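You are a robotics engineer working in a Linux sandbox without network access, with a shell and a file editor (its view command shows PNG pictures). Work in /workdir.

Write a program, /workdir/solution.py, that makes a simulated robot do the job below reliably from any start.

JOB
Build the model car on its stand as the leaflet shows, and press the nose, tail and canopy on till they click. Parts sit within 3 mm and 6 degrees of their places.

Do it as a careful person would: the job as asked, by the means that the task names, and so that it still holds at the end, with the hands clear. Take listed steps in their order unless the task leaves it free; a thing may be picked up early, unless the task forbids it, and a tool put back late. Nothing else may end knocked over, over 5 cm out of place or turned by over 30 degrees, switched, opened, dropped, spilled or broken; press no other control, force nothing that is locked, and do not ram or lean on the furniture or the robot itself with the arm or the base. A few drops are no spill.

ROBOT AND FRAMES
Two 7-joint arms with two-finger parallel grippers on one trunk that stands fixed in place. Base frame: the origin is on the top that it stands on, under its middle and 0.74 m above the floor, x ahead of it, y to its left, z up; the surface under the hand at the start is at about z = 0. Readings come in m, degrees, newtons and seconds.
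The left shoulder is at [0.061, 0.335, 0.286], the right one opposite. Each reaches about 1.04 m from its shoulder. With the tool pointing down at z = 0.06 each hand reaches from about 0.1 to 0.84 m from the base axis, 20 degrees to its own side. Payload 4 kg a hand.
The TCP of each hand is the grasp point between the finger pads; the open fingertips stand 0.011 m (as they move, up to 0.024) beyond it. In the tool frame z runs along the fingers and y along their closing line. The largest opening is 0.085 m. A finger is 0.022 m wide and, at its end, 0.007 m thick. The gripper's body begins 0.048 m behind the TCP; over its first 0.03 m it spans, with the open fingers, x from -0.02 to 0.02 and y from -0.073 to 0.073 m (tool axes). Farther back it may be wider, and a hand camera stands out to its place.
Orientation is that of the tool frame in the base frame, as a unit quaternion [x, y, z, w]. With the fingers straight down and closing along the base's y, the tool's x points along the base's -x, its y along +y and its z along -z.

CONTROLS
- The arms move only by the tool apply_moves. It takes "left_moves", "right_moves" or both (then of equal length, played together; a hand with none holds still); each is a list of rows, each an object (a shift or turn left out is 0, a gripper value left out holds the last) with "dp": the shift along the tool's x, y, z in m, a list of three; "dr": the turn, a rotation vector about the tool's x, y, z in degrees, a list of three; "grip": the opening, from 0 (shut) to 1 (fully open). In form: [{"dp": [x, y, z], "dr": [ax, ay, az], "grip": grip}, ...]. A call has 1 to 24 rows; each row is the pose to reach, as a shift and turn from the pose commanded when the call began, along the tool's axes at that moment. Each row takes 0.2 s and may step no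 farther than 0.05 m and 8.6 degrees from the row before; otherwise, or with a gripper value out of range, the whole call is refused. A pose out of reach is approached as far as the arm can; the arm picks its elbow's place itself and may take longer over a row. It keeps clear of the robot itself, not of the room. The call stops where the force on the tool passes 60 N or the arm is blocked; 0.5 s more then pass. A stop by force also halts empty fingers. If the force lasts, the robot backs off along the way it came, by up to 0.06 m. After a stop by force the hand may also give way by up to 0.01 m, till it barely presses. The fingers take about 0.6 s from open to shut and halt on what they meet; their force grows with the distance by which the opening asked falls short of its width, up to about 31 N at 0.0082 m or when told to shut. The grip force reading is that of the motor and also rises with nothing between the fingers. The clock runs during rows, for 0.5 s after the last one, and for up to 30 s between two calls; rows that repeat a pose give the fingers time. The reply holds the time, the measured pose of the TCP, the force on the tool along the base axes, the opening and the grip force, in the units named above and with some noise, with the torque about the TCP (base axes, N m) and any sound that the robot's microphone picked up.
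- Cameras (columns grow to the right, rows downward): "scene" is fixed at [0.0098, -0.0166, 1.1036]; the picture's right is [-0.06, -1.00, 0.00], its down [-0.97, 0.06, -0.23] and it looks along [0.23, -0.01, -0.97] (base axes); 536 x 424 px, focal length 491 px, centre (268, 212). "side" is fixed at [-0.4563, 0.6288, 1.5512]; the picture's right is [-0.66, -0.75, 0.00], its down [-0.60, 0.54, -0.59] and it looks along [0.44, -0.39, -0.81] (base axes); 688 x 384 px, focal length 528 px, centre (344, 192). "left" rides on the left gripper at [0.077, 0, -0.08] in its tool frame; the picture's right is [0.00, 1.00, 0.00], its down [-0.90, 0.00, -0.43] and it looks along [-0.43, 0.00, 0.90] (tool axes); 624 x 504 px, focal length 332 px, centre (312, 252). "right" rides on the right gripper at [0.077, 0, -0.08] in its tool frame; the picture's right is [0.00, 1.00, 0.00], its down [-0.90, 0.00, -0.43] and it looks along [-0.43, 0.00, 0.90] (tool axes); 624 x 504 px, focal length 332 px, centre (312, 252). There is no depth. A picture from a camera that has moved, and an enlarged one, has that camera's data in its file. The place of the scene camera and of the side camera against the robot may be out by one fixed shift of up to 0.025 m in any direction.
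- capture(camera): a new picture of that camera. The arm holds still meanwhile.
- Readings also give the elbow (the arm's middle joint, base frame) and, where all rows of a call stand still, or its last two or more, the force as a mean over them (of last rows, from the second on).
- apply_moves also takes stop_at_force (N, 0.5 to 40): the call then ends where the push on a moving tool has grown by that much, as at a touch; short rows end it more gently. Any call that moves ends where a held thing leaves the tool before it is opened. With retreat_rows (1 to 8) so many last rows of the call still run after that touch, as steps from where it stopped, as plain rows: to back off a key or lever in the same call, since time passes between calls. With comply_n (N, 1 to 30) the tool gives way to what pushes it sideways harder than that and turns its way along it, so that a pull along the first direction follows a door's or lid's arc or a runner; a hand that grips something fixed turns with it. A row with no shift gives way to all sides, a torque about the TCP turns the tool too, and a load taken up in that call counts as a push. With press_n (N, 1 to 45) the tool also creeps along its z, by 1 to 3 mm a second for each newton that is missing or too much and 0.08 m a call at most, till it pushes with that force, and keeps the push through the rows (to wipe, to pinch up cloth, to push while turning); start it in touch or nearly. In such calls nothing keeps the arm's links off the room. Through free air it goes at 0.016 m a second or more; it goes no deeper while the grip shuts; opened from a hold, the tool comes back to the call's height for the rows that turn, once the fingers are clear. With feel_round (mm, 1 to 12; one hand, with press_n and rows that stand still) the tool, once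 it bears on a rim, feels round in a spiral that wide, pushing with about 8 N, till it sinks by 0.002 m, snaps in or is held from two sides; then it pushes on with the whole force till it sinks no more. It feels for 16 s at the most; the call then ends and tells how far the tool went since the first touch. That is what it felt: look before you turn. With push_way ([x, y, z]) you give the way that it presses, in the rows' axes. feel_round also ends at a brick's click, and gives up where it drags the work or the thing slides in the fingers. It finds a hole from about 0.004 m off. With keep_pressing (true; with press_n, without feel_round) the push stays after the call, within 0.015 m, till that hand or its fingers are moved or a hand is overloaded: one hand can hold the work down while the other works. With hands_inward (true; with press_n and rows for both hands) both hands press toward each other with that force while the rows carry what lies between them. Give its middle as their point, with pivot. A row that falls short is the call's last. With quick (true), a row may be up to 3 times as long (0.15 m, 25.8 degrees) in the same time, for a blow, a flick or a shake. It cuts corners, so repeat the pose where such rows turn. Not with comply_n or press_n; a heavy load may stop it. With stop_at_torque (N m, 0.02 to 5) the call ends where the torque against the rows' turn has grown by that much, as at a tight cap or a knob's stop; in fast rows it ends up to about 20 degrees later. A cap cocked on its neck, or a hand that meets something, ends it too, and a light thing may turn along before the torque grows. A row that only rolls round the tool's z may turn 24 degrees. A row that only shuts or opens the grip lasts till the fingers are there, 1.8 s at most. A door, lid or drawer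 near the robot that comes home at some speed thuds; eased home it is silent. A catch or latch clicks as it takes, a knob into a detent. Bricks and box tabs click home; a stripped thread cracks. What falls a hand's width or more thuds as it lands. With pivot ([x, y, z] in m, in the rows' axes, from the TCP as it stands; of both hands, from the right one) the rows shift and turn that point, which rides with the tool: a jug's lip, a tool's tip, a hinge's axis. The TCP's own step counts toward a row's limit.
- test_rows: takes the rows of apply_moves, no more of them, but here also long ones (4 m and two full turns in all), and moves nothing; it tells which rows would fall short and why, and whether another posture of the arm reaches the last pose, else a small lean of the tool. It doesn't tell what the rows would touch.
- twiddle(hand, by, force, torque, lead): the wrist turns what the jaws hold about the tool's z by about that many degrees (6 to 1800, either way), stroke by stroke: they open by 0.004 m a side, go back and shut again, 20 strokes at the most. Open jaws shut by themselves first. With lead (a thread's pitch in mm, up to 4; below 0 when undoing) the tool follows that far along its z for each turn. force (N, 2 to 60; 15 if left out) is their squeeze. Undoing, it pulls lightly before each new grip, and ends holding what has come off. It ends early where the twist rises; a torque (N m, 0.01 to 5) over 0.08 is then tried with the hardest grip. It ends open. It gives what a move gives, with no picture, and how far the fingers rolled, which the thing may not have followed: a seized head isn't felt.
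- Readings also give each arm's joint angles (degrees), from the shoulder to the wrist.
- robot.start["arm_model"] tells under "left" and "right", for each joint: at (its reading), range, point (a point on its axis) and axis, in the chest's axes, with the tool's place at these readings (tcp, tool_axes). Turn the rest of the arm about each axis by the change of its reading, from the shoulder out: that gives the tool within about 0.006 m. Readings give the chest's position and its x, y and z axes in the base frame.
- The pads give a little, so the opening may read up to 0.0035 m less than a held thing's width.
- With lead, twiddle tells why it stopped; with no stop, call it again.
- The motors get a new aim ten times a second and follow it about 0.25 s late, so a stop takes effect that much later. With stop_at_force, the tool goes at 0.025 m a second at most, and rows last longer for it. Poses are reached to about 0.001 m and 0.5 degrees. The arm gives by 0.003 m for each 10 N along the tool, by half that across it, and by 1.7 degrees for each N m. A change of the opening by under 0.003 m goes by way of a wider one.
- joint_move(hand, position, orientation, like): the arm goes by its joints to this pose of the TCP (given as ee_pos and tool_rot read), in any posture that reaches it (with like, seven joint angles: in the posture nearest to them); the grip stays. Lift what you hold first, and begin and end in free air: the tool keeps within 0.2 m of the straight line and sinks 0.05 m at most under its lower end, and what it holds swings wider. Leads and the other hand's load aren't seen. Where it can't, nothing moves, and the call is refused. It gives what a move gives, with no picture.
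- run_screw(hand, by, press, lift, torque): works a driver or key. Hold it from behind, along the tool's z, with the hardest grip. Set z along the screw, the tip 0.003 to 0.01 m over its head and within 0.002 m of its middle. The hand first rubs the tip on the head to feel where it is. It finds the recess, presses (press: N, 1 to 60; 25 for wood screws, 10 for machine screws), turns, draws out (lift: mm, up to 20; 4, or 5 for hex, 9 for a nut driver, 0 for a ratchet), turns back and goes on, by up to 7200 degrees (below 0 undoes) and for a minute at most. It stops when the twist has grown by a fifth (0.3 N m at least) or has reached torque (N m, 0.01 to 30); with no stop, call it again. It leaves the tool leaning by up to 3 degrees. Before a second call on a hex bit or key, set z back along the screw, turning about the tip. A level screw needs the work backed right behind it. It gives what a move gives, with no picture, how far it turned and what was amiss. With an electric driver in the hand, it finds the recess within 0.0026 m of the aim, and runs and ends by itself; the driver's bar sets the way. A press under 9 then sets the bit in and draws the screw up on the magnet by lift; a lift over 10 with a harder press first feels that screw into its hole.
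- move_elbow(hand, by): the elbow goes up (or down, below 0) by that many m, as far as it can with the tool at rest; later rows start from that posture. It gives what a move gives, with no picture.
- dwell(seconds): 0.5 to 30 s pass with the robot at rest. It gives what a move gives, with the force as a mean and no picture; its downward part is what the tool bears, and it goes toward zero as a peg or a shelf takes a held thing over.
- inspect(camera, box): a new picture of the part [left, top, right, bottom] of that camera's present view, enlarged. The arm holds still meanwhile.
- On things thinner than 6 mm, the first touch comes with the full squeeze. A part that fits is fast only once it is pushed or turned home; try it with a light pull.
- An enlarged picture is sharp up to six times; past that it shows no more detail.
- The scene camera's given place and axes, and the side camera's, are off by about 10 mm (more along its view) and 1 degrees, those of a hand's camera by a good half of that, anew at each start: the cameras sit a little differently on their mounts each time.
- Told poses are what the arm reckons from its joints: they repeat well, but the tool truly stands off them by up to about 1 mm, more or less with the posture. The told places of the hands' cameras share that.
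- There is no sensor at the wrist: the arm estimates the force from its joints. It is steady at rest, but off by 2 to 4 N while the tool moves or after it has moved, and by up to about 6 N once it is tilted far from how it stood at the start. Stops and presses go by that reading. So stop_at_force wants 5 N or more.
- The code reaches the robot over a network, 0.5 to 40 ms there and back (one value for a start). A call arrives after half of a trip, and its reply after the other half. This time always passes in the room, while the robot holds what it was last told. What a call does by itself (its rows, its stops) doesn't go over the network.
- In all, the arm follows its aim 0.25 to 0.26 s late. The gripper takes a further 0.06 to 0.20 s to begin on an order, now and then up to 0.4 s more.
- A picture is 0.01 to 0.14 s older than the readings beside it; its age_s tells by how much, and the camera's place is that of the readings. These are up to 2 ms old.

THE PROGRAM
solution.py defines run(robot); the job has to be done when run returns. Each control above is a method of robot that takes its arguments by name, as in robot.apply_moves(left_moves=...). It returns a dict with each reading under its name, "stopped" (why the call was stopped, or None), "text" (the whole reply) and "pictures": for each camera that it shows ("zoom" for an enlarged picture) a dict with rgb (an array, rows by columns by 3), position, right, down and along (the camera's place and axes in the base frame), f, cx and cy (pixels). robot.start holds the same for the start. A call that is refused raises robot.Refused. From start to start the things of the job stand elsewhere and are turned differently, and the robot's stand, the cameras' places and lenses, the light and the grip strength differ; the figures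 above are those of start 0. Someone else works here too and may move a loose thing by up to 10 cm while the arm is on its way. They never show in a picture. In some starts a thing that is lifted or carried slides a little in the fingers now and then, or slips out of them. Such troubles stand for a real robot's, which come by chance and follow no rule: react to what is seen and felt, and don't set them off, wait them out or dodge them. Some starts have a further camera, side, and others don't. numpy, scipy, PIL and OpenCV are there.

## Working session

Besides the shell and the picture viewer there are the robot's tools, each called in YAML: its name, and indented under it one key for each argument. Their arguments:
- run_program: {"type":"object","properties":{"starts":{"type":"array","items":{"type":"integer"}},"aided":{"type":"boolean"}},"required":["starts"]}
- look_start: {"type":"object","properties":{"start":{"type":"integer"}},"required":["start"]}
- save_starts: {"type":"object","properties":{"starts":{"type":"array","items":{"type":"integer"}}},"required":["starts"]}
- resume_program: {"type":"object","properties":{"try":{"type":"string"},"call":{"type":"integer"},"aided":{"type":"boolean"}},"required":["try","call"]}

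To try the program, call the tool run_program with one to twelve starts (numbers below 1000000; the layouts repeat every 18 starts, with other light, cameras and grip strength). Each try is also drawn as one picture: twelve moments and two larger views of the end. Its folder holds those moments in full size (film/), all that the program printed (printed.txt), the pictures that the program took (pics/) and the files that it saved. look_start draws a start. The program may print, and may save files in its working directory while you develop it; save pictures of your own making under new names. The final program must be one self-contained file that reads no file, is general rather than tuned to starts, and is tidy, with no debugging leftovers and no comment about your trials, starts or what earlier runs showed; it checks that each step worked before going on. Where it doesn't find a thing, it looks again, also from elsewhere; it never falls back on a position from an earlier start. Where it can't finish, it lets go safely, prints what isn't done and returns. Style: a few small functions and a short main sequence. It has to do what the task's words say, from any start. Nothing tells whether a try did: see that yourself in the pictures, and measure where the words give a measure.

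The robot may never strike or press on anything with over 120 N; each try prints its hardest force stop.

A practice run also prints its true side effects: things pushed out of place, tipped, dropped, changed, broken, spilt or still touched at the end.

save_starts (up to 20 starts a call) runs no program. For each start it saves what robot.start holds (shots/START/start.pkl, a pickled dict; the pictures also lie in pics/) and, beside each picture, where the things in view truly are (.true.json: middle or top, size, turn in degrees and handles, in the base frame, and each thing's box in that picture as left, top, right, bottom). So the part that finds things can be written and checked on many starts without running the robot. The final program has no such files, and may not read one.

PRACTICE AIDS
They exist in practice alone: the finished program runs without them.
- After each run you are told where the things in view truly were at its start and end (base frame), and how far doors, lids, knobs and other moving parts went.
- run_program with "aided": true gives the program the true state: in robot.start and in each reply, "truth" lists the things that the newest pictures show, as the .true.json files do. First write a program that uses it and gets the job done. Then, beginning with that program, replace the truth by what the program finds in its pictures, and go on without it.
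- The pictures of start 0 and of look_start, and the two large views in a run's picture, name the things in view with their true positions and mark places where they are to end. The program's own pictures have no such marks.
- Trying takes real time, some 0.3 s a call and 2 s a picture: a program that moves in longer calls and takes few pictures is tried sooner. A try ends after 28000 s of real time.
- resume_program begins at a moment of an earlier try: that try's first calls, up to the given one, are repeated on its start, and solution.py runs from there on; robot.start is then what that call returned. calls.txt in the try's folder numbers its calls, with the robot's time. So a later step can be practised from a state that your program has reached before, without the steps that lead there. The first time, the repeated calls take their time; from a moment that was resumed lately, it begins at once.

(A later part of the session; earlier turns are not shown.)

```bash
cd /workdir && cat src/3_vision.py src/4_search.py
```

```text
# ---------------------------------------------------------------- fitting models to pictures

# Shades as log(red / green), log(green / blue) and log(brightness), each less that of the board.
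PALETTE = {'ground': [(0, 0, 0), (0, 0, -0.6), (0.21, 0.12, 0.65), (0.25, 0.2, 0.35), (0.25, 0.2, -0.3)],
           'blue': [(-0.1, -0.35, 0.5)],
           'orange': [(0.5, 0.1, 0.7), (0.7, 0.3, 0.5), (0.87, 0.6, 0.5)],
           'amber': [(0.38, 0.33, 0.5), (0.45, 0.5, -0.2), (0.6, 0.6, 0.2)],
           'beige': [(0.14, 0.06, 0.6)],
           'dark': [(0.105, -0.05, -0.3), (0.12, -0.02, -0.9)]}
ON_THE_FLAT = (0.01, 0.01, 1e-6, 1e-5, 1e-5, 0.3)
SEATED = (0.01, 0.01, 2e-4, 0.003, 0.003, 0.1)
UPRIGHT = (0.01, 0.01, 0.002, 1e-4, 1e-4, 0.1)
FREE = (0.01, 0.01, 0.01, 0.3, 0.3, 0.3)
FINE = (2, 1.3, 0.8, 0.5, 0.4)


class View:
    """A picture with its camera's pose, corrected by the arm's and the mount's errors, and the hand that blocks it."""

    def __init__(self, picture, offset=(0, 0, 0), mount=np.eye(4), blockers=(), board_colour=None):
        axes = np.column_stack([picture[name] for name in ('right', 'down', 'along')])
        self.told = pose(picture['position'], Rotation.from_matrix(axes).as_matrix())
        self.pose = pose(offset) @ self.told @ mount
        self.rgb, self.f, self.blockers = np.asarray(picture['rgb']), picture['f'], list(blockers)
        self.middle = np.array([picture['cx'], picture['cy']]) - 0.5
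        self.size = np.array(self.rgb.shape[1::-1])
        self.board_colour, self.levels, self.fields = board_colour, {}, {}

    @property
    def eye(self):
        return self.pose[:3, 3]

    def project(self, points):
        local = (points - self.eye) @ self.pose[:3, :3]
        return local[..., :2] / np.maximum(local[..., 2:], 0.01) * self.f + self.middle

    def on_level(self, pixels, height):
        """Where the pixels' rays meet a level plane."""
        rays = (pixels - self.middle) / self.f @ self.pose[:3, :2].T + self.pose[:3, 2]
        return self.eye + rays * (height - self.eye[2]) / np.minimum(rays[..., 2:], -0.01)

    def scale(self, point):
        """Pixels per metre at that point."""
        return self.f / max((point - self.eye) @ self.pose[:3, 2], 0.03)

    def mask(self, bodies):
        canvas = np.zeros(self.rgb.shape[:2], np.uint8)
        for body in bodies:
            for hull in body.shape.hulls:
                points = apply(body.pose, hull.points)
                if ((points - self.eye) @ self.pose[:3, 2]).max() > 0.04:
                    cv2.fillConvexPoly(canvas, cv2.convexHull(np.rint(self.project(points)).astype(np.int32)), 1)
        return canvas > 0

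    @cached_property
    def colours(self):
        """For each colour of the palette, the pixels that are nearest to it."""
        smooth = cv2.GaussianBlur(np.float32(self.rgb), (0, 0), 1.2)
        red, green, blue = cv2.split(np.log((smooth + 8) / np.float32(self.board_colour + 8)))
        light = np.max([red, green, blue], axis=0)
        nearest = np.argmin([np.min([(red - green - a) ** 2 + (green - blue - b) ** 2 + 0.02 * (light - c) ** 2
                                     for a, b, c in shades], axis=0) for shades in PALETTE.values()], axis=0)
        return {colour: nearest == index for index, colour in enumerate(PALETTE)}

    def gradients(self, blur):
        """The colour gradients to the right and downward, in units of the picture's grain."""
        level = max(0, round(2 * np.log2(blur)))
        if level not in self.levels:
            vivid = cv2.transform(np.sqrt(np.float32(self.rgb) + 10), 3 * np.eye(3) - 2 / 3)
            smooth = cv2.GaussianBlur(vivid, (0, 0), 2 ** (level / 2))
            slopes = [cv2.Sobel(smooth, -1, *order) * 2 ** (level / 2) / 8 for order in ((1, 0), (0, 1))]
            grain = max(np.median(norm(slopes[0][::7, ::7], axis=2)), 0.02)
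            self.levels[level] = [slope / np.float32(grain) for slope in slopes]
        return self.levels[level]

    def edges(self, bodies, others=(), count=400):
        """The bodies' visible edge points: in space, in the picture, and their normals in the picture."""
        found = []
        for body in bodies:
            points, ways = body.shape.outline(apply(inv(body.pose), self.eye), count)
            points, ways = apply(body.pose, points), ways @ body.pose[:3, :3].T
            pixels = self.project(points)
            keep = ((pixels > 3) & (pixels < self.size - 4)).all(1)
            for blocker in [*self.blockers, *others, *bodies]:
                if blocker is not body:
                    grow = 1.2 * MM if blocker in self.blockers else -0.1 * MM
                    keep[keep] = ~blocker.hides(points[keep], self.eye, grow)
            normals = unit(self.project(points + ways * MM) - pixels)[:, ::-1] * (1, -1)
            found.append(np.hstack([points, pixels, normals])[keep])
        return np.hsplit(np.vstack(found), (3, 5))

    def nearest_edges(self, pixels, normals, reach):
        """Along each normal, the offset (pixels) and the strength of the likeliest edge within reach."""
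        step = max(reach / 8, 0.6)
        offsets = np.arange(-9, 10) * step
        slope = 0
        for aside in (-2.5, 0, 2.5):
            at = (pixels + aside * normals[:, ::-1] * (1, -1))[:, None] + offsets[:, None] * normals[:, None]
            for image, share in zip(self.gradients(reach / 7), normals.T):
                slope = slope + cv2.remap(image, at.astype(np.float32), None, cv2.INTER_LINEAR) * share[:, None, None]
        slope = norm(slope, axis=2) / 3
        before, here, after = slope[:, :-2], slope[:, 1:-1], slope[:, 2:]
        places = offsets[1:-1] + step * np.clip((before - after) / np.minimum(before - 2 * here + after, -1e-6), -1, 1) / 2
        strengths = np.where((here > before) & (here >= after), here, 0)
        best = np.arange(len(pixels)), (np.sqrt(strengths) * np.exp(-1.4 * (places / reach) ** 2)).argmax(1)
        return places[best], strengths[best]

    def edge_field(self, blur):
        """At each pixel, the edge's direction at twice its angle; of length near 1 where the edge is clear."""
        if round(blur) not in self.fields:
            right, down = self.gradients(blur)
            field = np.dstack([(right ** 2 - down ** 2).sum(2), 2 * (right * down).sum(2)])
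            self.fields[round(blur)] = field / (norm(field, axis=2, keepdims=True) + 25)
        return self.fields[round(blur)]


def slide(view, body, reach, others=(), count=200, colour=None):
    """Shifts a body sideways, by up to reach, to where its edges (and colour) match best; gives a score and the body."""
    _, pixels, normals = view.edges([body], others, count)
    if len(pixels) < 10:
        return 0, body
    scale = view.scale(body.centre)
    step = max(1.3 * MM * scale, 1)
    steps = round(reach * scale / step)
    shifts = np.float32(np.mgrid[-steps:steps + 1, -steps:steps + 1].T.reshape(-1, 2) * step)

    def sample(image, places):
        return cv2.remap(image, *(np.add.outer(shifts[:, k], np.float32(places[:, k])) for k in (0, 1)), cv2.INTER_NEAREST)

    field, (u, v) = sample(view.edge_field(0.8 * step), pixels), np.float32(normals).T
    scores = np.maximum(field[..., 0] * (u * u - v * v) + field[..., 1] * (2 * u * v), 0).mean(1)
    if colour:
        cloud = body.shape.coloured.cloud
        scores *= 0.3 + sample(view.colours[colour].view(np.uint8), view.project(apply(body.pose, cloud[::len(cloud) // 40]))).mean(1)
    moved_to = view.on_level(view.project(body.centre) + shifts[scores.argmax()], body.centre[2])
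    return scores.max(), body.moved(pose(moved_to - body.centre))


def fit(view, bodies, reaches, others=(), slack=FREE, count=400):
    """The common motion that lays the bodies' edges on the picture's.

    The edges are sought within each of the reaches (mm) in turn; slack gives the shifts (m) and
    turns (rad) by which the bodies' poses may be expected to be wrong.
    """
    centre = np.mean([body.centre for body in bodies], axis=0)
    scale, total, stiffness = view.scale(centre), np.zeros(6), np.power(slack, -2.0)
    motion = np.eye(4)
    for reach in np.maximum(np.multiply(reaches, MM * scale), 2):
        points, pixels, normals = view.edges([body.moved(motion) for body in bodies], others, count)
        if len(points) < 10:
            break
        offsets, strengths = view.nearest_edges(pixels, normals, reach)
        inward = -((pixels - view.middle) * normals).sum(1, keepdims=True) / view.f
        pull = np.hstack([normals, inward]) @ view.pose[:3, :3].T * view.f / ((points - view.eye) @ view.pose[:3, 2:3])
        jacobian = np.hstack([pull, np.cross(points - apply(motion, centre), pull)])
        trust, step = np.clip((strengths - 1.5) / 3, 0, 1) / reach ** 2, np.zeros(6)
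        for tolerance in (0.6, 0.4, 0.25):
            weighted = jacobian.T * trust / (1 + ((offsets - jacobian @ step) / (tolerance * reach)) ** 2) ** 2
            step = np.linalg.solve(weighted @ jacobian + np.diag(stiffness), weighted @ offsets - stiffness * total)
        total += step
        motion = twist(step, apply(motion, centre)) @ motion
    return motion


def support(view, body, others=()):
    """The share of a body's visible edges that the picture shows right there."""
    _, pixels, normals = view.edges([body], others, 600)
    if len(pixels) < 30:
        return 0
    tolerance = max(0.2 * MM * view.scale(body.centre), 0.8)
    offsets, strengths = view.nearest_edges(pixels, normals, 2.5 * tolerance)
    return np.mean((np.abs(offsets) < tolerance) * np.clip(strengths - 1.2, 0, 1))


def refine(view, body, others=(), reaches=(4, 3, 2, 1.3, 0.8, 0.5), **options):
    """Fits one body; gives its support and the body."""
    fitted = body.moved(fit(view, [body], reaches, others, **options))
    if body.shape is WHEELS:
        fitted.pose = fitted.pose @ turn(Y, rotation_vector(inv(fitted.pose) @ body.pose)[1])
    return support(view, fitted, others), fitted


def leading(scored, count):
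    return sorted(scored, key=lambda entry: -entry[0])[:count]


def best(scored):
    return (leading(scored, 1) or [(0, None)])[0]


def match(view, guesses, reach, others=(), tries=3, **options):
    """The best fit that these guesses at a body lead to, with its support."""
    slid = leading((slide(view, guess, reach, others) for guess in guesses), tries)
    score, body = best(refine(view, body, others, **options) for _, body in slid)
    return best([(score, body), refine(view, body, others, **options)])
# ---------------------------------------------------------------- finding the stand and the parts

def colours_at(view, points):
    pixels = view.project(points).astype(np.float32).reshape(len(points), -1, 2)
    return cv2.remap(view.rgb, pixels, None, cv2.INTER_LINEAR, borderMode=cv2.BORDER_REPLICATE).reshape(points.shape)


def find_stand(view):
    """The car's rough pose, or that turned end for end, from the pale chassis on its dark stand; with a score."""
    xs, ys = np.meshgrid(np.arange(0, 0.7, 0.004), np.arange(-0.6, 0.6, 0.004))
    ground = np.dstack([xs, ys, np.full_like(xs, 0.034)])
    plan, matches = np.log(colours_at(view, ground).astype(np.float32).mean(2) + 10), []
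    for yaw in range(-180, 0, 3):
        x, y, _ = np.abs(apply(turn(Z, -yaw), ground[:81, :81] - ground[40, 40])).transpose(2, 0, 1) / MM
        pattern = np.select([(x < 100) & (y < 31) | (x < 50) & (y < 44), (x < 125) & (y < 62)], [1, 0], 0.5)
        scores = cv2.matchTemplate(plan, np.float32(pattern), cv2.TM_CCOEFF_NORMED, mask=np.float32((x < 140) & (y < 77)))
        _, score, _, (column, row) = cv2.minMaxLoc(np.nan_to_num(scores, posinf=0))
        matches.append((score, pose(ground[row + 40, column + 40] * (1, 1, 0)) @ turn(Z, yaw)))
    return best(matches)


def front_first(view, car):
    """Turns the car's frame toward the orange FRONT mark on the stand."""
    mark = np.array(list(product(range(75, 118), range(-60, -51), [28]))) * MM
    return max((car, car @ turn(Z, 180)),
               key=lambda turned: np.percentile(colours_at(view, apply(turned, mark)) @ (1.0, 0, -1), 90))


class Bench:
    """The board, the car with so many of the leaflet's steps done, and the loose parts, all as last seen."""

    def __init__(self, car):
        self.board, self.car, self.done, self.loose = car, car, 0, []

    @property
    def built(self):
        return Body(assembly(self.done), self.car)

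    def wanted(self):
        """The kinds of part that are still to be mounted, each with how many of it have not been found."""
        parts, found = [step.part for step in LEAFLET[self.done:]], [body.shape for body in self.loose]
        return {part: parts.count(part) - found.count(part) for part in parts}

    def ground(self, points):
        """The height of the table, the board or the stand under the points."""
        under = [(abs(apply(inv(place), points) - shape.centre) < shape.half)[:, :2].all(1)
                 for shape, place in ((STAND, self.car), (BOARD, self.board))]
        return np.select(under, [28 * MM, 12 * MM], 0)

    def gap(self, points):
        return (points[:, 2] - self.ground(points)).min()

    def raised_by_car(self, point, radius):
        """How high over the stand the car would bear a thing that lay on it there."""
        cloud = self.built.cloud
        return cloud[norm((cloud - point)[:, :2], axis=1) < radius, 2].max(initial=28 * MM) - 28 * MM


def resting(part, up, yaw):
    return Body(part, turn(Z, yaw) @ frame((0, 0, 0), up, np.roll(up, 1) * (1, 1, 0.9)).T)


def lying_guesses(view, bench, part, up, spot, leans):
    """The ways for a part to lie this side up, flat or over an edge, with its coloured middle seen toward the spot."""
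    around = lathe([(0, 1)])[:, [0, 2, 1]]
    uphill = bench.ground(spot + part.radius * around) @ around
    raised = bench.raised_by_car(spot, part.radius / 3)
    yaws = range(0, 180 if part.reversible and abs(up[2]) > 0.99 else 360, 6 if part.radius > 0.04 else 10)
    for yaw, lean in product(yaws, leans if norm(uphill) > MM else [0]):
        body = resting(part, up, yaw).moved(turn(unit(np.cross(uphill, Z)), lean))
        middle = apply(body.pose, part.coloured.centre)
        height = spot[2] - bench.gap(body.corners + spot - middle) + 0.8 * raised
        yield body.moved(pose(view.on_level(view.project(spot), height) - middle))


def colour_share(view, body):
    """How well the body's outline and the patch of its colour agree, from 0 to 1."""
    inside, coloured = view.mask([Body(body.shape.coloured, body.pose)]), view.colours[body.shape.colour]
    near = cv2.dilate(np.uint8(inside), None, iterations=round(5 * MM * view.scale(body.centre))) > 0
    glare = view.colours['beige'] & ~coloured
    agreeing = np.count_nonzero(inside & coloured) + 0.5 * np.count_nonzero(inside & glare)
    return agreeing / (np.count_nonzero(inside | near & coloured) + 1)


def settle(view, bench, body):
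    """Fits a body that lies on the ground or on the car, flat if the picture allows; gives a score and the body."""
    free_support, free = refine(view, body, bench.loose)
    up = max(body.shape.rests, key=lambda rest: free.pose[2, :3] @ rest) @ free.pose[:3, :3].T
    flat = free.moved(turn(unit(np.cross(up, Z)), np.degrees(np.arccos(min(up[2], 1))), free.centre))
    for _ in range(2):
        sight = flat.centre - view.eye
        flat = flat.moved(pose(-sight / sight[2] * bench.gap(flat.cloud)))
    gap, on_car = bench.gap(free.cloud), bench.ground(free.centre[None])[0] > 0.02
    doubt = 0.12 + 0.03 * abs(gap - np.clip(gap, 0, 0.07 * on_car)) / MM
    score, body = best([refine(view, flat, bench.loose, slack=ON_THE_FLAT), (free_support - doubt, free)])
    return max(score + 0.02 * body.pose[2, 2], 0) * np.sqrt(colour_share(view, body)), body


def likeliest(view, scored):
    """Of scored poses of one part, that which explains the most edges, such as those of the holes in its underside."""
    return max(scored, key=lambda entry: (entry[0] - 0.3) * len(view.edges([entry[1]], count=5000)[0]))


def identify(view, bench, parts, spot, reach, anyhow=False):
    """Which of the parts lies near the spot, on one of its sides or else anyhow; gives a score and the body."""
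    likely, all_ways = [], Rotation.create_group('I').apply(unit(np.array([0.2, 0.1, 1])))
    for part, up in ((part, up) for part in parts for up in [*part.rests, *all_ways[:60 * anyhow]]):
        guesses = lying_guesses(view, bench, part, up, spot, [0] if anyhow else [0, 10, 20])
        slid = leading((slide(view, guess, reach, count=120, colour=part.colour) for guess in guesses), 8)
        likely += leading(((score * colour_share(view, body), body) for score, body in slid), 3)
    _, body = best(settle(view, bench, body) for _, body in leading(likely, 40 if anyhow else 8))
    return likeliest(view, [settle(view, bench, twin) for twin in (body, *map(body.reversed, (X, Y, Z)))])


def patches(view, colour, known):
    """The middles and lengths of the picture's patches of a colour, apart from the known bodies; nearest first."""
    hidden = cv2.dilate(np.uint8(view.mask([*known, *view.blockers])), None, iterations=3) > 0
    mask = cv2.blur(np.float32(view.colours[colour] & ~hidden), (9, 9)) > 0.4
    _, _, boxes, middles = cv2.connectedComponentsWithStats(np.uint8(mask))
    found = []
    for (_, _, width, height, area), spot in zip(boxes[1:], view.on_level(middles[1:], 0.025)):
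        scale = view.scale(spot)
        if (60 if colour == 'amber' else 300) < area / (scale * MM) ** 2 < 20000:
            found.append((spot, max(width, height) / scale))
    return sorted(found, key=lambda patch: norm(patch[0] - view.eye))
```

```bash
cd /workdir && cat src/5_arm.py src/6_look.py
```

```text
# ---------------------------------------------------------------- the arms

CAMERA = frame((0.077, 0, -0.08), np.array([-0.43, 0, 0.903]), Y)
WRIST = 0.31
FULLY_OPEN = 0.085
BACK_OFF = pose(-0.07 * Z)


def downward(position, heading):
    """The tool pointing straight down, with its camera on the side given in degrees about z."""
    return pose(position) @ turn(Z, heading) @ turn(X, 180)


def raised(tools, height):
    tools = np.array(tools)
    tools[..., 2, 3] = np.maximum(tools[..., 2, 3], height)
    return tools


class Linkage:
    """An arm's joints, to tell which poses it can take."""

    def __init__(self, model, chest):
        self.zero, self.limits = np.radians(model['at']), np.add(model['range'], np.outer((0, 0, 0, 0, 5, 5, 10), SIDES))
        self.pivots, self.axes = np.add(model['point'], chest), unit(np.array(model['axis']))
        self.zero_tool = frame(np.add(model['tcp'], chest), np.array(model['tool_axes'][2]), model['tool_axes'][0])

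    def forward(self, angles):
        """For rows of joint angles (rad): the tool's poses, and the joints' places and axes."""
        chain, places, axes = np.tile(np.eye(4), (len(angles), 1, 1)), [], []
        for pivot, axis, change in zip(self.pivots, self.axes, (angles - self.zero).T):
            places.append(chain[:, :3, :3] @ pivot + chain[:, :3, 3])
            axes.append(chain[:, :3, :3] @ axis)
            link = np.tile(np.eye(4), (len(angles), 1, 1))
            link[:, :3, :3] = Rotation.from_rotvec(np.outer(change, axis)).as_matrix()
            link[:, :3, 3] = pivot - link[:, :3, :3] @ pivot
            chain = chain @ link
        return chain @ self.zero_tool, np.stack(places, 1), np.stack(axes, 1)

    def postures(self, tools):
        """Elbow-up joint angles for tool poses, and the degrees left till a limit or the robot itself is met."""
        tools = np.reshape(tools, (-1, 4, 4))
        wrists = tools[:, :3, 3] - WRIST * tools[:, :3, 2]
        angles = np.tile(np.radians([0, 25, 0, 90, 0, 60, 0]), (len(tools), 1))
        angles[:, 0] = np.arctan2(*(wrists - self.pivots[0]).T[1::-1]) * self.axes[0, 2]
        for round_ in range(16):
            reached, places, axes = self.forward(angles)
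            wrist = reached[:, :3, 3] - WRIST * reached[:, :3, 2]
            turns = np.radians(rotation_vector(tools @ inv(reached)))
            if round_ == 0:
                angles[:, 6] = (turns * axes[:, 6]).sum(1)
                continue
            error = np.hstack([wrists - wrist, 0.3 * turns])
            effect = np.concatenate([np.cross(axes, wrist[:, None] - places), 0.3 * axes], 2)
            effect[:, 2] = 0
            step = (effect @ np.linalg.solve(effect.swapaxes(1, 2) @ effect + 1e-4 * np.eye(6), error[..., None]))[..., 0]
            angles += step / np.maximum(1, 2 * np.abs(step).max(1, keepdims=True))
        angles = (np.degrees(angles) + 180) % 360 - 180
        spare = np.minimum(angles - self.limits[:, 0], self.limits[:, 1] - angles).min(1)
        spans = np.linspace(wrists, (wrists + self.pivots[0]) / 2, 8)[..., :2]
        trunk, other_arm = (norm(spans - column, axis=-1).min(0) for column in (0, self.pivots[0, :2] * (1, -1)))
        spare = np.minimum(spare, 300 * np.minimum(trunk - 0.08, other_arm - 0.13))
        return angles, np.where(norm(error, axis=1) < 0.002, spare, -90)


class Arm:
    """One arm with its gripper and camera.

    Its offsets bring the told places of its tool and camera into line with each other and with the other arm's,
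    and its mount corrects how the camera sits. What it holds is a body in the tool's frame. It travels above
    the skyline. Its troubles are the goals at which something went wrong.
    """

    def __init__(self, robot, name, sounds):
        self.robot, self.name, self.reply, self.sounds = robot, name, robot.start, sounds
        self.side = 1 if name == 'left' else -1
        self.linkage = Linkage(robot.start['arm_model'][name], robot.start['chest position'])
        self.tool_offset, self.camera_offset, self.mount, self.board_colour = np.zeros(3), np.zeros(3), np.eye(4), None
        self.held, self.held_width, self.skyline, self.troubles = None, 0, 0.1, []
        self.aim = self.goal = self.tool

    def reading(self, what):
        return np.array(self.reply[f'{self.name}_{what}'])

    @property
    def tool(self):
        return pose(self.reading('ee_pos') + self.tool_offset, Rotation.from_quat(self.reading('tool_rot')).as_matrix())

    @property
    def opening(self):
        return float(self.reading('width'))

    def shift_readings(self, shift):
        self.tool_offset, self.aim = self.tool_offset + shift, pose(shift) @ self.aim

    def strain(self, tools):
        """How awkward it is to take each pose, and to back off and rise from it; endless where that can't be done."""
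        tools = np.reshape(tools, (-1, 4, 4))
        costs, fair = np.full(len(tools), np.inf), tools[:, 2, 2] < -0.3
        if fair.any():
            low = np.array([tools[fair], tools[fair] @ BACK_OFF])
            spare = self.linkage.postures([low, raised(low, 0.17)])[1].reshape(4, -1).min(0)
            costs[fair] = np.where(spare > 2, 30 / spare, np.inf)
        for trouble in self.troubles:
            costs += (norm((tools - trouble)[:, :2, 3], axis=1) < 0.08) * (1 + 5 * (angle_between(trouble, tools) < 20))
        return costs + 6 * (1 + tools[:, 2, 2]) + 40 * np.maximum(-self.side * tools[:, 1, 3] - 0.1, 0)

    def call(self, control, **arguments):
        """Runs one of the robot's controls and notes what was heard; gives the reply."""
        try:
            reply = control(**arguments)
        except self.robot.Refused as refusal:
            raise Setback(f'the {self.name} arm refused: {refusal}') from refusal
        self.sounds += [line for line in reply['text'].splitlines() if line.startswith('heard')]
        return reply

    def follow(self, path, opening=None, **options):
        """Moves through the poses, a row each; gives why it stopped early, if it did."""
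        grip = {} if opening is None else {'grip': float(np.clip(opening / FULLY_OPEN, 0, 1))}
        for first in range(0, len(path), 24):
            steps = inv(self.aim) @ np.array(path[first:first + 24])
            rows = [{'dp': step[:3, 3].tolist(), 'dr': rotation_vector(step).tolist(), **grip} for step in steps]
            self.reply = self.call(self.robot.apply_moves, **{f'{self.name}_moves': rows}, **options)
            if stopped := self.arrive(self.aim @ steps[-1]):
                return stopped
        return None

    def arrive(self, aim):
        """Takes note of where a move ended and whether the part is still held; gives why it fell short, if it did."""
        stopped = self.reply['stopped'] or ('out of reach' if 'out of reach' in self.reply['text'] else None)
        self.aim = self.tool if stopped else aim
        if stopped: log('  stopped', self.name, stopped[:150], self.reading('force'), self.tool[:3, 3])
        if self.held and ('left the tool' in (stopped or '') or self.opening < min(self.held_width - 4 * MM, 4 * MM)):
            name, self.held = self.held.shape.name, None
            raise Setback(f'the {name} slipped out of the fingers')
        return stopped

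    def glide(self, waypoints, opening=None, pace=1.0):
        """Moves through free air along the waypoints, easing in and out, and comes to rest."""
        poses = np.array([self.aim, *waypoints])
        steps = inv(poses[:-1]) @ poses[1:]
        rows = np.maximum(norm(steps[:, :3, 3], axis=1) / 0.045, norm(rotation_vector(steps), axis=1) / 8) / pace
        marks = np.concatenate([[0], np.cumsum(rows + 1e-6)])
        speeds = np.array([0.4] + [1] * int(marks[-1] + 0.95) + [0.5, 0.15, 0])
        places = np.interp(np.cumsum(speeds) / speeds.sum() * marks[-1], marks, np.arange(len(marks)))
        legs = np.minimum(places.astype(int), len(steps) - 1)
        stopped = self.follow([between(poses[k], poses[k + 1], at - k) for k, at in zip(legs, places)], opening)
        if stopped or norm((self.tool - self.aim)[:3, 3]) > 5 * MM or angle_between(self.tool, self.aim) > 3:
            log('  short', self.name, (self.tool - self.aim)[:3, 3] / MM, self.reading('joint angles'), self.reading('force'), [l for l in self.reply['text'].splitlines() if 'reach' in l])
            raise Setback(stopped) if self.reply['stopped'] else OutOfReach(f'the {self.name} arm fell short')
        self.aim = between(self.aim, self.tool, 0.4)

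    def creep(self, goal, force, speed=0.01):
        """Moves slowly to the goal, or till it meets that force; gives how far from the goal it ended."""
        rows = max(norm((goal - self.aim)[:3, 3]) / (0.2 * speed), angle_between(goal, self.aim) / 3)
        self.follow([between(self.aim, goal, share) for share in np.linspace(0, 1, int(rows) + 2)[1:]], stop_at_force=force)
        return norm((goal - self.tool)[:3, 3])

    def aloft(self, tools):
        """The poses, raised till the hand and what it holds are above the skyline."""
        lowest = (np.array(tools)[..., 2, :3] @ self.held.corners.T).min(-1) if self.held else -0.05
        return raised(tools, self.skyline - np.minimum(lowest, -0.03))

    def travel(self, goal, opening=None):
        """Goes up, across as the joints would swing, and down to the goal. If that is barred, goes by the joints."""
        self.goal, (start, end) = goal, self.aloft([self.aim, goal])
        first, last = self.linkage.postures([start, end])[0]
        across = self.linkage.forward(np.radians(np.linspace(first, last, 12)))[0]
        across[:, 2, 3] = np.linspace(start[2, 3], end[2, 3], 12)
        across[:, 0, 3] = np.minimum(across[:, 0, 3], max(start[0, 3], end[0, 3], 0.35))
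        try:
            if np.abs(first - self.reading('joint angles')).max() < 100:
                return self.glide([start, *self.aloft(across[1:-1]), end, goal], opening)
            self.glide([pose(0.05 * Z) @ start])
        except OutOfReach:
            pass
        log('  swing', first, self.reading('joint angles'))
        self.swing(pose(0.05 * Z) @ end, last)
        return self.glide([goal], opening)

    def swing(self, goal, angles):
        """Changes the arm's posture on the way to the goal."""
        self.reply = self.call(self.robot.joint_move, hand=self.name, position=(goal[:3, 3] - self.tool_offset).tolist(),
                               orientation=Rotation.from_matrix(goal[:3, :3]).as_quat().tolist(), like=angles.tolist())
        if stopped := self.arrive(goal):
            raise Setback(stopped)

    def take(self, body, grasp):
        """Moves the open fingers round the body and shuts them on it."""
        tool = body.pose @ grasp.tool
        self.glide([tool @ pose(-0.055 * Z)], grasp.width + SPREAD, pace=0.4)
        if self.creep(tool, 10, speed=0.025) > 3 * MM:
            log('  short', (inv(tool) @ self.tool)[:3, 3] / MM, self.reading('joint angles'), self.reading('force'))
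            raise Setback(f'something is in the way of the {body.shape.name}')
        self.follow([self.aim] * 2, 0)
        log('  gripped', self.opening, grasp.width, self.reading('finger_force'), self.reading('force'), (inv(self.tool) @ tool)[:3, 3] / MM)
        if abs(self.opening - grasp.width) > 4 * MM:
            self.let_go(max(self.opening, grasp.width) + SPREAD)
            raise Setback(f'the {body.shape.name} was not caught')
        self.held, self.held_width = body.moved(inv(self.tool)), max(self.opening, grasp.width)

    def let_go(self, opening):
        """Opens the fingers that far and backs off."""
        self.held = None
        self.follow([self.aim] * 2, opening)
        self.glide([self.aim @ BACK_OFF], pace=0.3)

    def look(self, points=None, border=0.0):
        """A picture from the hand, enlarged to these points and a border (m) round them."""
        setting = self.camera_offset, self.mount, [hand_at(self.tool, self.opening)], self.board_colour
        if points is None:
            return View(self.call(self.robot.capture, camera=self.name)['pictures'][self.name], *setting)
        whole = View(self.robot.start['pictures'][self.name])
        whole.pose = self.tool @ CAMERA @ self.mount
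        pixels = np.clip(whole.project(points), 0, whole.size)
        needed = np.ptp(pixels, axis=0) + 2 * border * whole.scale(points.mean(0))
        size = whole.size * np.clip((needed / whole.size).max(), 1 / 6, 0.98)
        corner = np.clip((pixels.min(0) + pixels.max(0) - size) / 2, 0, whole.size - size)
        reply = self.call(self.robot.inspect, camera=self.name, box=[round(value) for value in (*corner, *(corner + size))])
        return View(reply['pictures']['zoom'], *setting)
# ---------------------------------------------------------------- looking

def levelled(car):
    return frame((*car[:2, 3], 0), Z, car[:3, 0])


def match_chassis(view, car):
    guesses = [pose(Z * z * MM) @ car @ turn(Z, yaw) for z in range(-28, 29, 4) for yaw in (-4, -2, 0, 2, 4)]
    return match(view, [Body(CHASSIS, guess) for guess in guesses], 0.025, tries=5, count=1000)


def scattered(body, reach, yaws):
    """Guesses at a body that may stand that far off, and be turned."""
    shifts = np.arange(-reach, reach + MM, 0.03)
    return [body.moved(pose((x, y, 0)) @ turn(Z, yaw, body.centre)) for x, y, yaw in product(shifts, shifts, yaws)]


def find_car(arm, rough):
    """The car's pose as seen from above its rough place."""
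    arm.travel(downward(rough[:3, 3] + 0.25 * Z, 0), FULLY_OPEN)
    view = arm.look(Body(STAND, rough).corners, 0.09)
    slid = leading((slide(view, guess, 0.018) for guess in scattered(Body(CHASSIS, rough), 0.09, (-4, 0, 4))), 3)
    _, chassis = best(match_chassis(view, body.pose) for _, body in slid)
    log('find car', _, view=view, bodies=[chassis])
    return levelled(front_first(view, chassis.pose))


def calibrate(arm, car):
    """Looks at the chassis from several sides to learn how the camera sits on the hand; gives the car's pose."""
    car, overview, sights = find_car(arm, car), arm.look(), []
    arm.shift_readings((overview.told - arm.tool @ CAMERA)[:3, 3])
    for heading, aside in ((0, 0.07), (0, -0.07), (-45, 0), (70, 0.05), (130, 0)):
        arm.travel(downward((*car[:2, 3], 0.16), -heading * arm.side) @ pose(Y * aside))
        view = arm.look(Body(STAND, car).corners, 0.02)
        score, chassis = match_chassis(view, car)
        log('chassis', score, view=view, bodies=[chassis])
        if score > 0.5:
            sights.append((view.told, inv(view.pose) @ chassis.pose))
    if len(sights) < 4:
        raise Setback('the chassis is not to be seen')

    def unpack(values):
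        return twist(values[:6]), pose((*values[6:8], 0)) @ car @ turn(Z, values[8])

    def misses(values):
        mount, placed = unpack(values)
        return np.ravel([apply(told @ mount @ seen - placed, box(0.05, 0.03, (0.04, 0.06))) for told, seen in sights])

    solved = least_squares(misses, np.zeros(9), loss='soft_l1', f_scale=0.2 * MM)
    log('calibrated', arm.name, solved.x[:3] / MM, np.degrees(solved.x[3:6]), solved.x[6:], solved.fun.std() / MM)
    if solved.fun.std() > 0.4 * MM:
        raise Setback('the views of the chassis do not agree')
    board = np.array([(x * side, y, 12) for x in range(140, 180, 4) for y in range(-90, 120, 4) for side in SIDES])
    arm.board_colour = np.median(colours_at(overview, apply(car, board * MM)), axis=0)
    arm.mount, car = unpack(solved.x)
    return car


def survey(arm, bench, point, width, lost=None):
    """Looks down on the table round a point and notes the parts that lie there; a lost one may lie anyhow, even on the car."""
    arm.travel(downward((*point[:2], 0.36), 0) @ turn(Y, 12), FULLY_OPEN)
    view = arm.look()
    log('survey', point, lost and lost.name, view=view)
    for colour in [lost.colour] if lost else PALETTE:
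        parts, tried = [lost] if lost else [part for part in bench.wanted() if part.colour == colour], []
        alike = [Body(step.part.coloured, bench.car @ step.place) for step in LEAFLET[:bench.done] if step.part.colour == colour]
        while any(bench.wanted()[part] > 0 for part in parts):
            spots = [(spot, size) for spot, size in patches(view, colour, bench.loose + (alike if lost else [bench.built]))
                     if abs(spot[1] - point[1]) < width and 0.04 < spot[0] < bench.board[0, 3] + 0.22
                     and all(norm(spot - other) > 0.008 for other in tried)]
            if not spots:
                break
            spot, size = spots[0]
            tried.append(spot)
            reach = 0.008 + (0.3 if lost else 0.15) * size
            close = arm.look(spot[None], 0.06 + reach)
            score, body = identify(close, bench, parts, spot, reach, anyhow=bool(lost))
            log('found', body.shape.name, score, body.centre, body.pose[2, :3], view=close, bodies=[body])
            if score > 0.45:
                bench.loose.append(body)


def see_loose(arm, bench, body):
    """Looks closely at a loose part and notes how it lies; gives it if that is much as was thought."""
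    bench.loose.remove(body)
    view, part = arm.look(body.corners, 0.015), body.shape
    score, seen = likeliest(view, [identify(view, bench, [part], apply(body.pose, part.coloured.centre), 0.008),
                                   settle(view, bench, slide(view, body, 0.008)[1])])
    seen = Body(part, min((seen.pose @ twin for twin in part.twins), key=lambda twin: angle_between(twin, body.pose)))
    log('before pick', score, (seen.centre - body.centre) / MM, rotation_vector(inv(body.pose) @ seen.pose), view=view, bodies=[seen])
    if score < 0.4:
        raise Setback(f'the {part.name} is no longer there')
    bench.loose.append(seen)
    if norm(seen.centre - body.centre) > 0.008 or angle_between(seen.pose, body.pose) > 25:
        raise Setback(f'the {part.name} lies otherwise')
    return seen


def see_held(arm):
    """Finds how the part sits in the fingers, between which it may have slid and turned."""
    body, tool = arm.held.moved(arm.tool), arm.tool
    view, pads = arm.look(body.corners, 0.012), apply(tool, 0.015 * Z)
    for widest, enough in ((6, 0.65), (90, 0.45)):
        guesses = [body.moved(pose(depth * tool[:3, 2]) @ turn(tool[:3, 1], angle, pads))
                   for angle in range(-widest, widest + 1, 6) for depth in (-4 * MM, 0, 4 * MM, 8 * MM)]
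        score, seen = best([refine(view, body, reaches=FINE), match(view, guesses, 0.01, tries=3 + widest // 10)])
        log('held', score, (seen.centre - body.centre) @ tool[:3, :3] / MM, rotation_vector(seen.pose @ inv(body.pose)) @ tool[:3, :3], view=view, bodies=[seen])
        if score > enough:
            arm.held = seen.moved(inv(tool))
            return
    raise Setback(f'the {body.shape.name} is not to be seen in the fingers')


def see_car(arm, bench, part):
    """The car's pose as the arm sees it from where it is, past that part. Looks farther if the stand has been moved."""
    built, options = bench.built, {'slack': UPRIGHT, 'count': 1500}
    view = arm.look(built.corners)
    score, seen = match(view, [built], 0.006, [part], **options)
    log('car', score, (seen.centre - built.centre) / MM, rotation_vector(seen.pose @ inv(built.pose)), view=view, bodies=[seen, part])
    if score < 0.4:
        view = arm.look()
        score, seen = best([(score, seen), match(view, scattered(built, 0.09, range(-30, 31, 4)), 0.018, [part], 6, **options)])
        log('car far', score, (seen.centre - built.centre) / MM, rotation_vector(seen.pose @ inv(built.pose)), view=view, bodies=[seen, part])
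    if score < 0.3:
        raise Setback('the car is not to be seen')
    bench.car = levelled(seen.pose)
    return seen.pose


def see_mounted(arm, bench, step):
    """How far beside its place the part is if it may be fully down, and the part as seen near there (None if it is not)."""
    arm.follow([arm.aim] * 2, FULLY_OPEN)
    car = see_car(arm, bench, Body(step.part, bench.car @ step.place))
    body, built = Body(step.part, car @ step.place), [Body(bench.built.shape, car)]
    view = arm.look(body.corners, 0.015)
    down_score, down = best([refine(view, body, built, FINE, slack=SEATED), match(view, [body], 0.004, built, slack=SEATED)])
    guesses = [body.moved(pose(height * MM * Z) @ turn(axis, 12, body.centre))
               for height in np.arange(3, step.guided + 10, 4) for axis in (0 * X, X, -X, Y, -Y)]
    free_score, free = match(view, guesses, 0.006, built)
    score, seen = best([(down_score, down), (free_score - 0.1, free)])
    log('mounted', step.part.name, down_score, (down.centre - body.centre) / MM, rotation_vector(inv(body.pose) @ down.pose), free_score, (free.centre - body.centre) / MM, view=view, bodies=[seen] + built)
    if score < 0.42:
        return np.inf, None
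    square = seen is down and angle_between(body.pose, down.pose) < 4
    return norm((down.centre - body.centre)[:2]) if square else np.inf, seen
```

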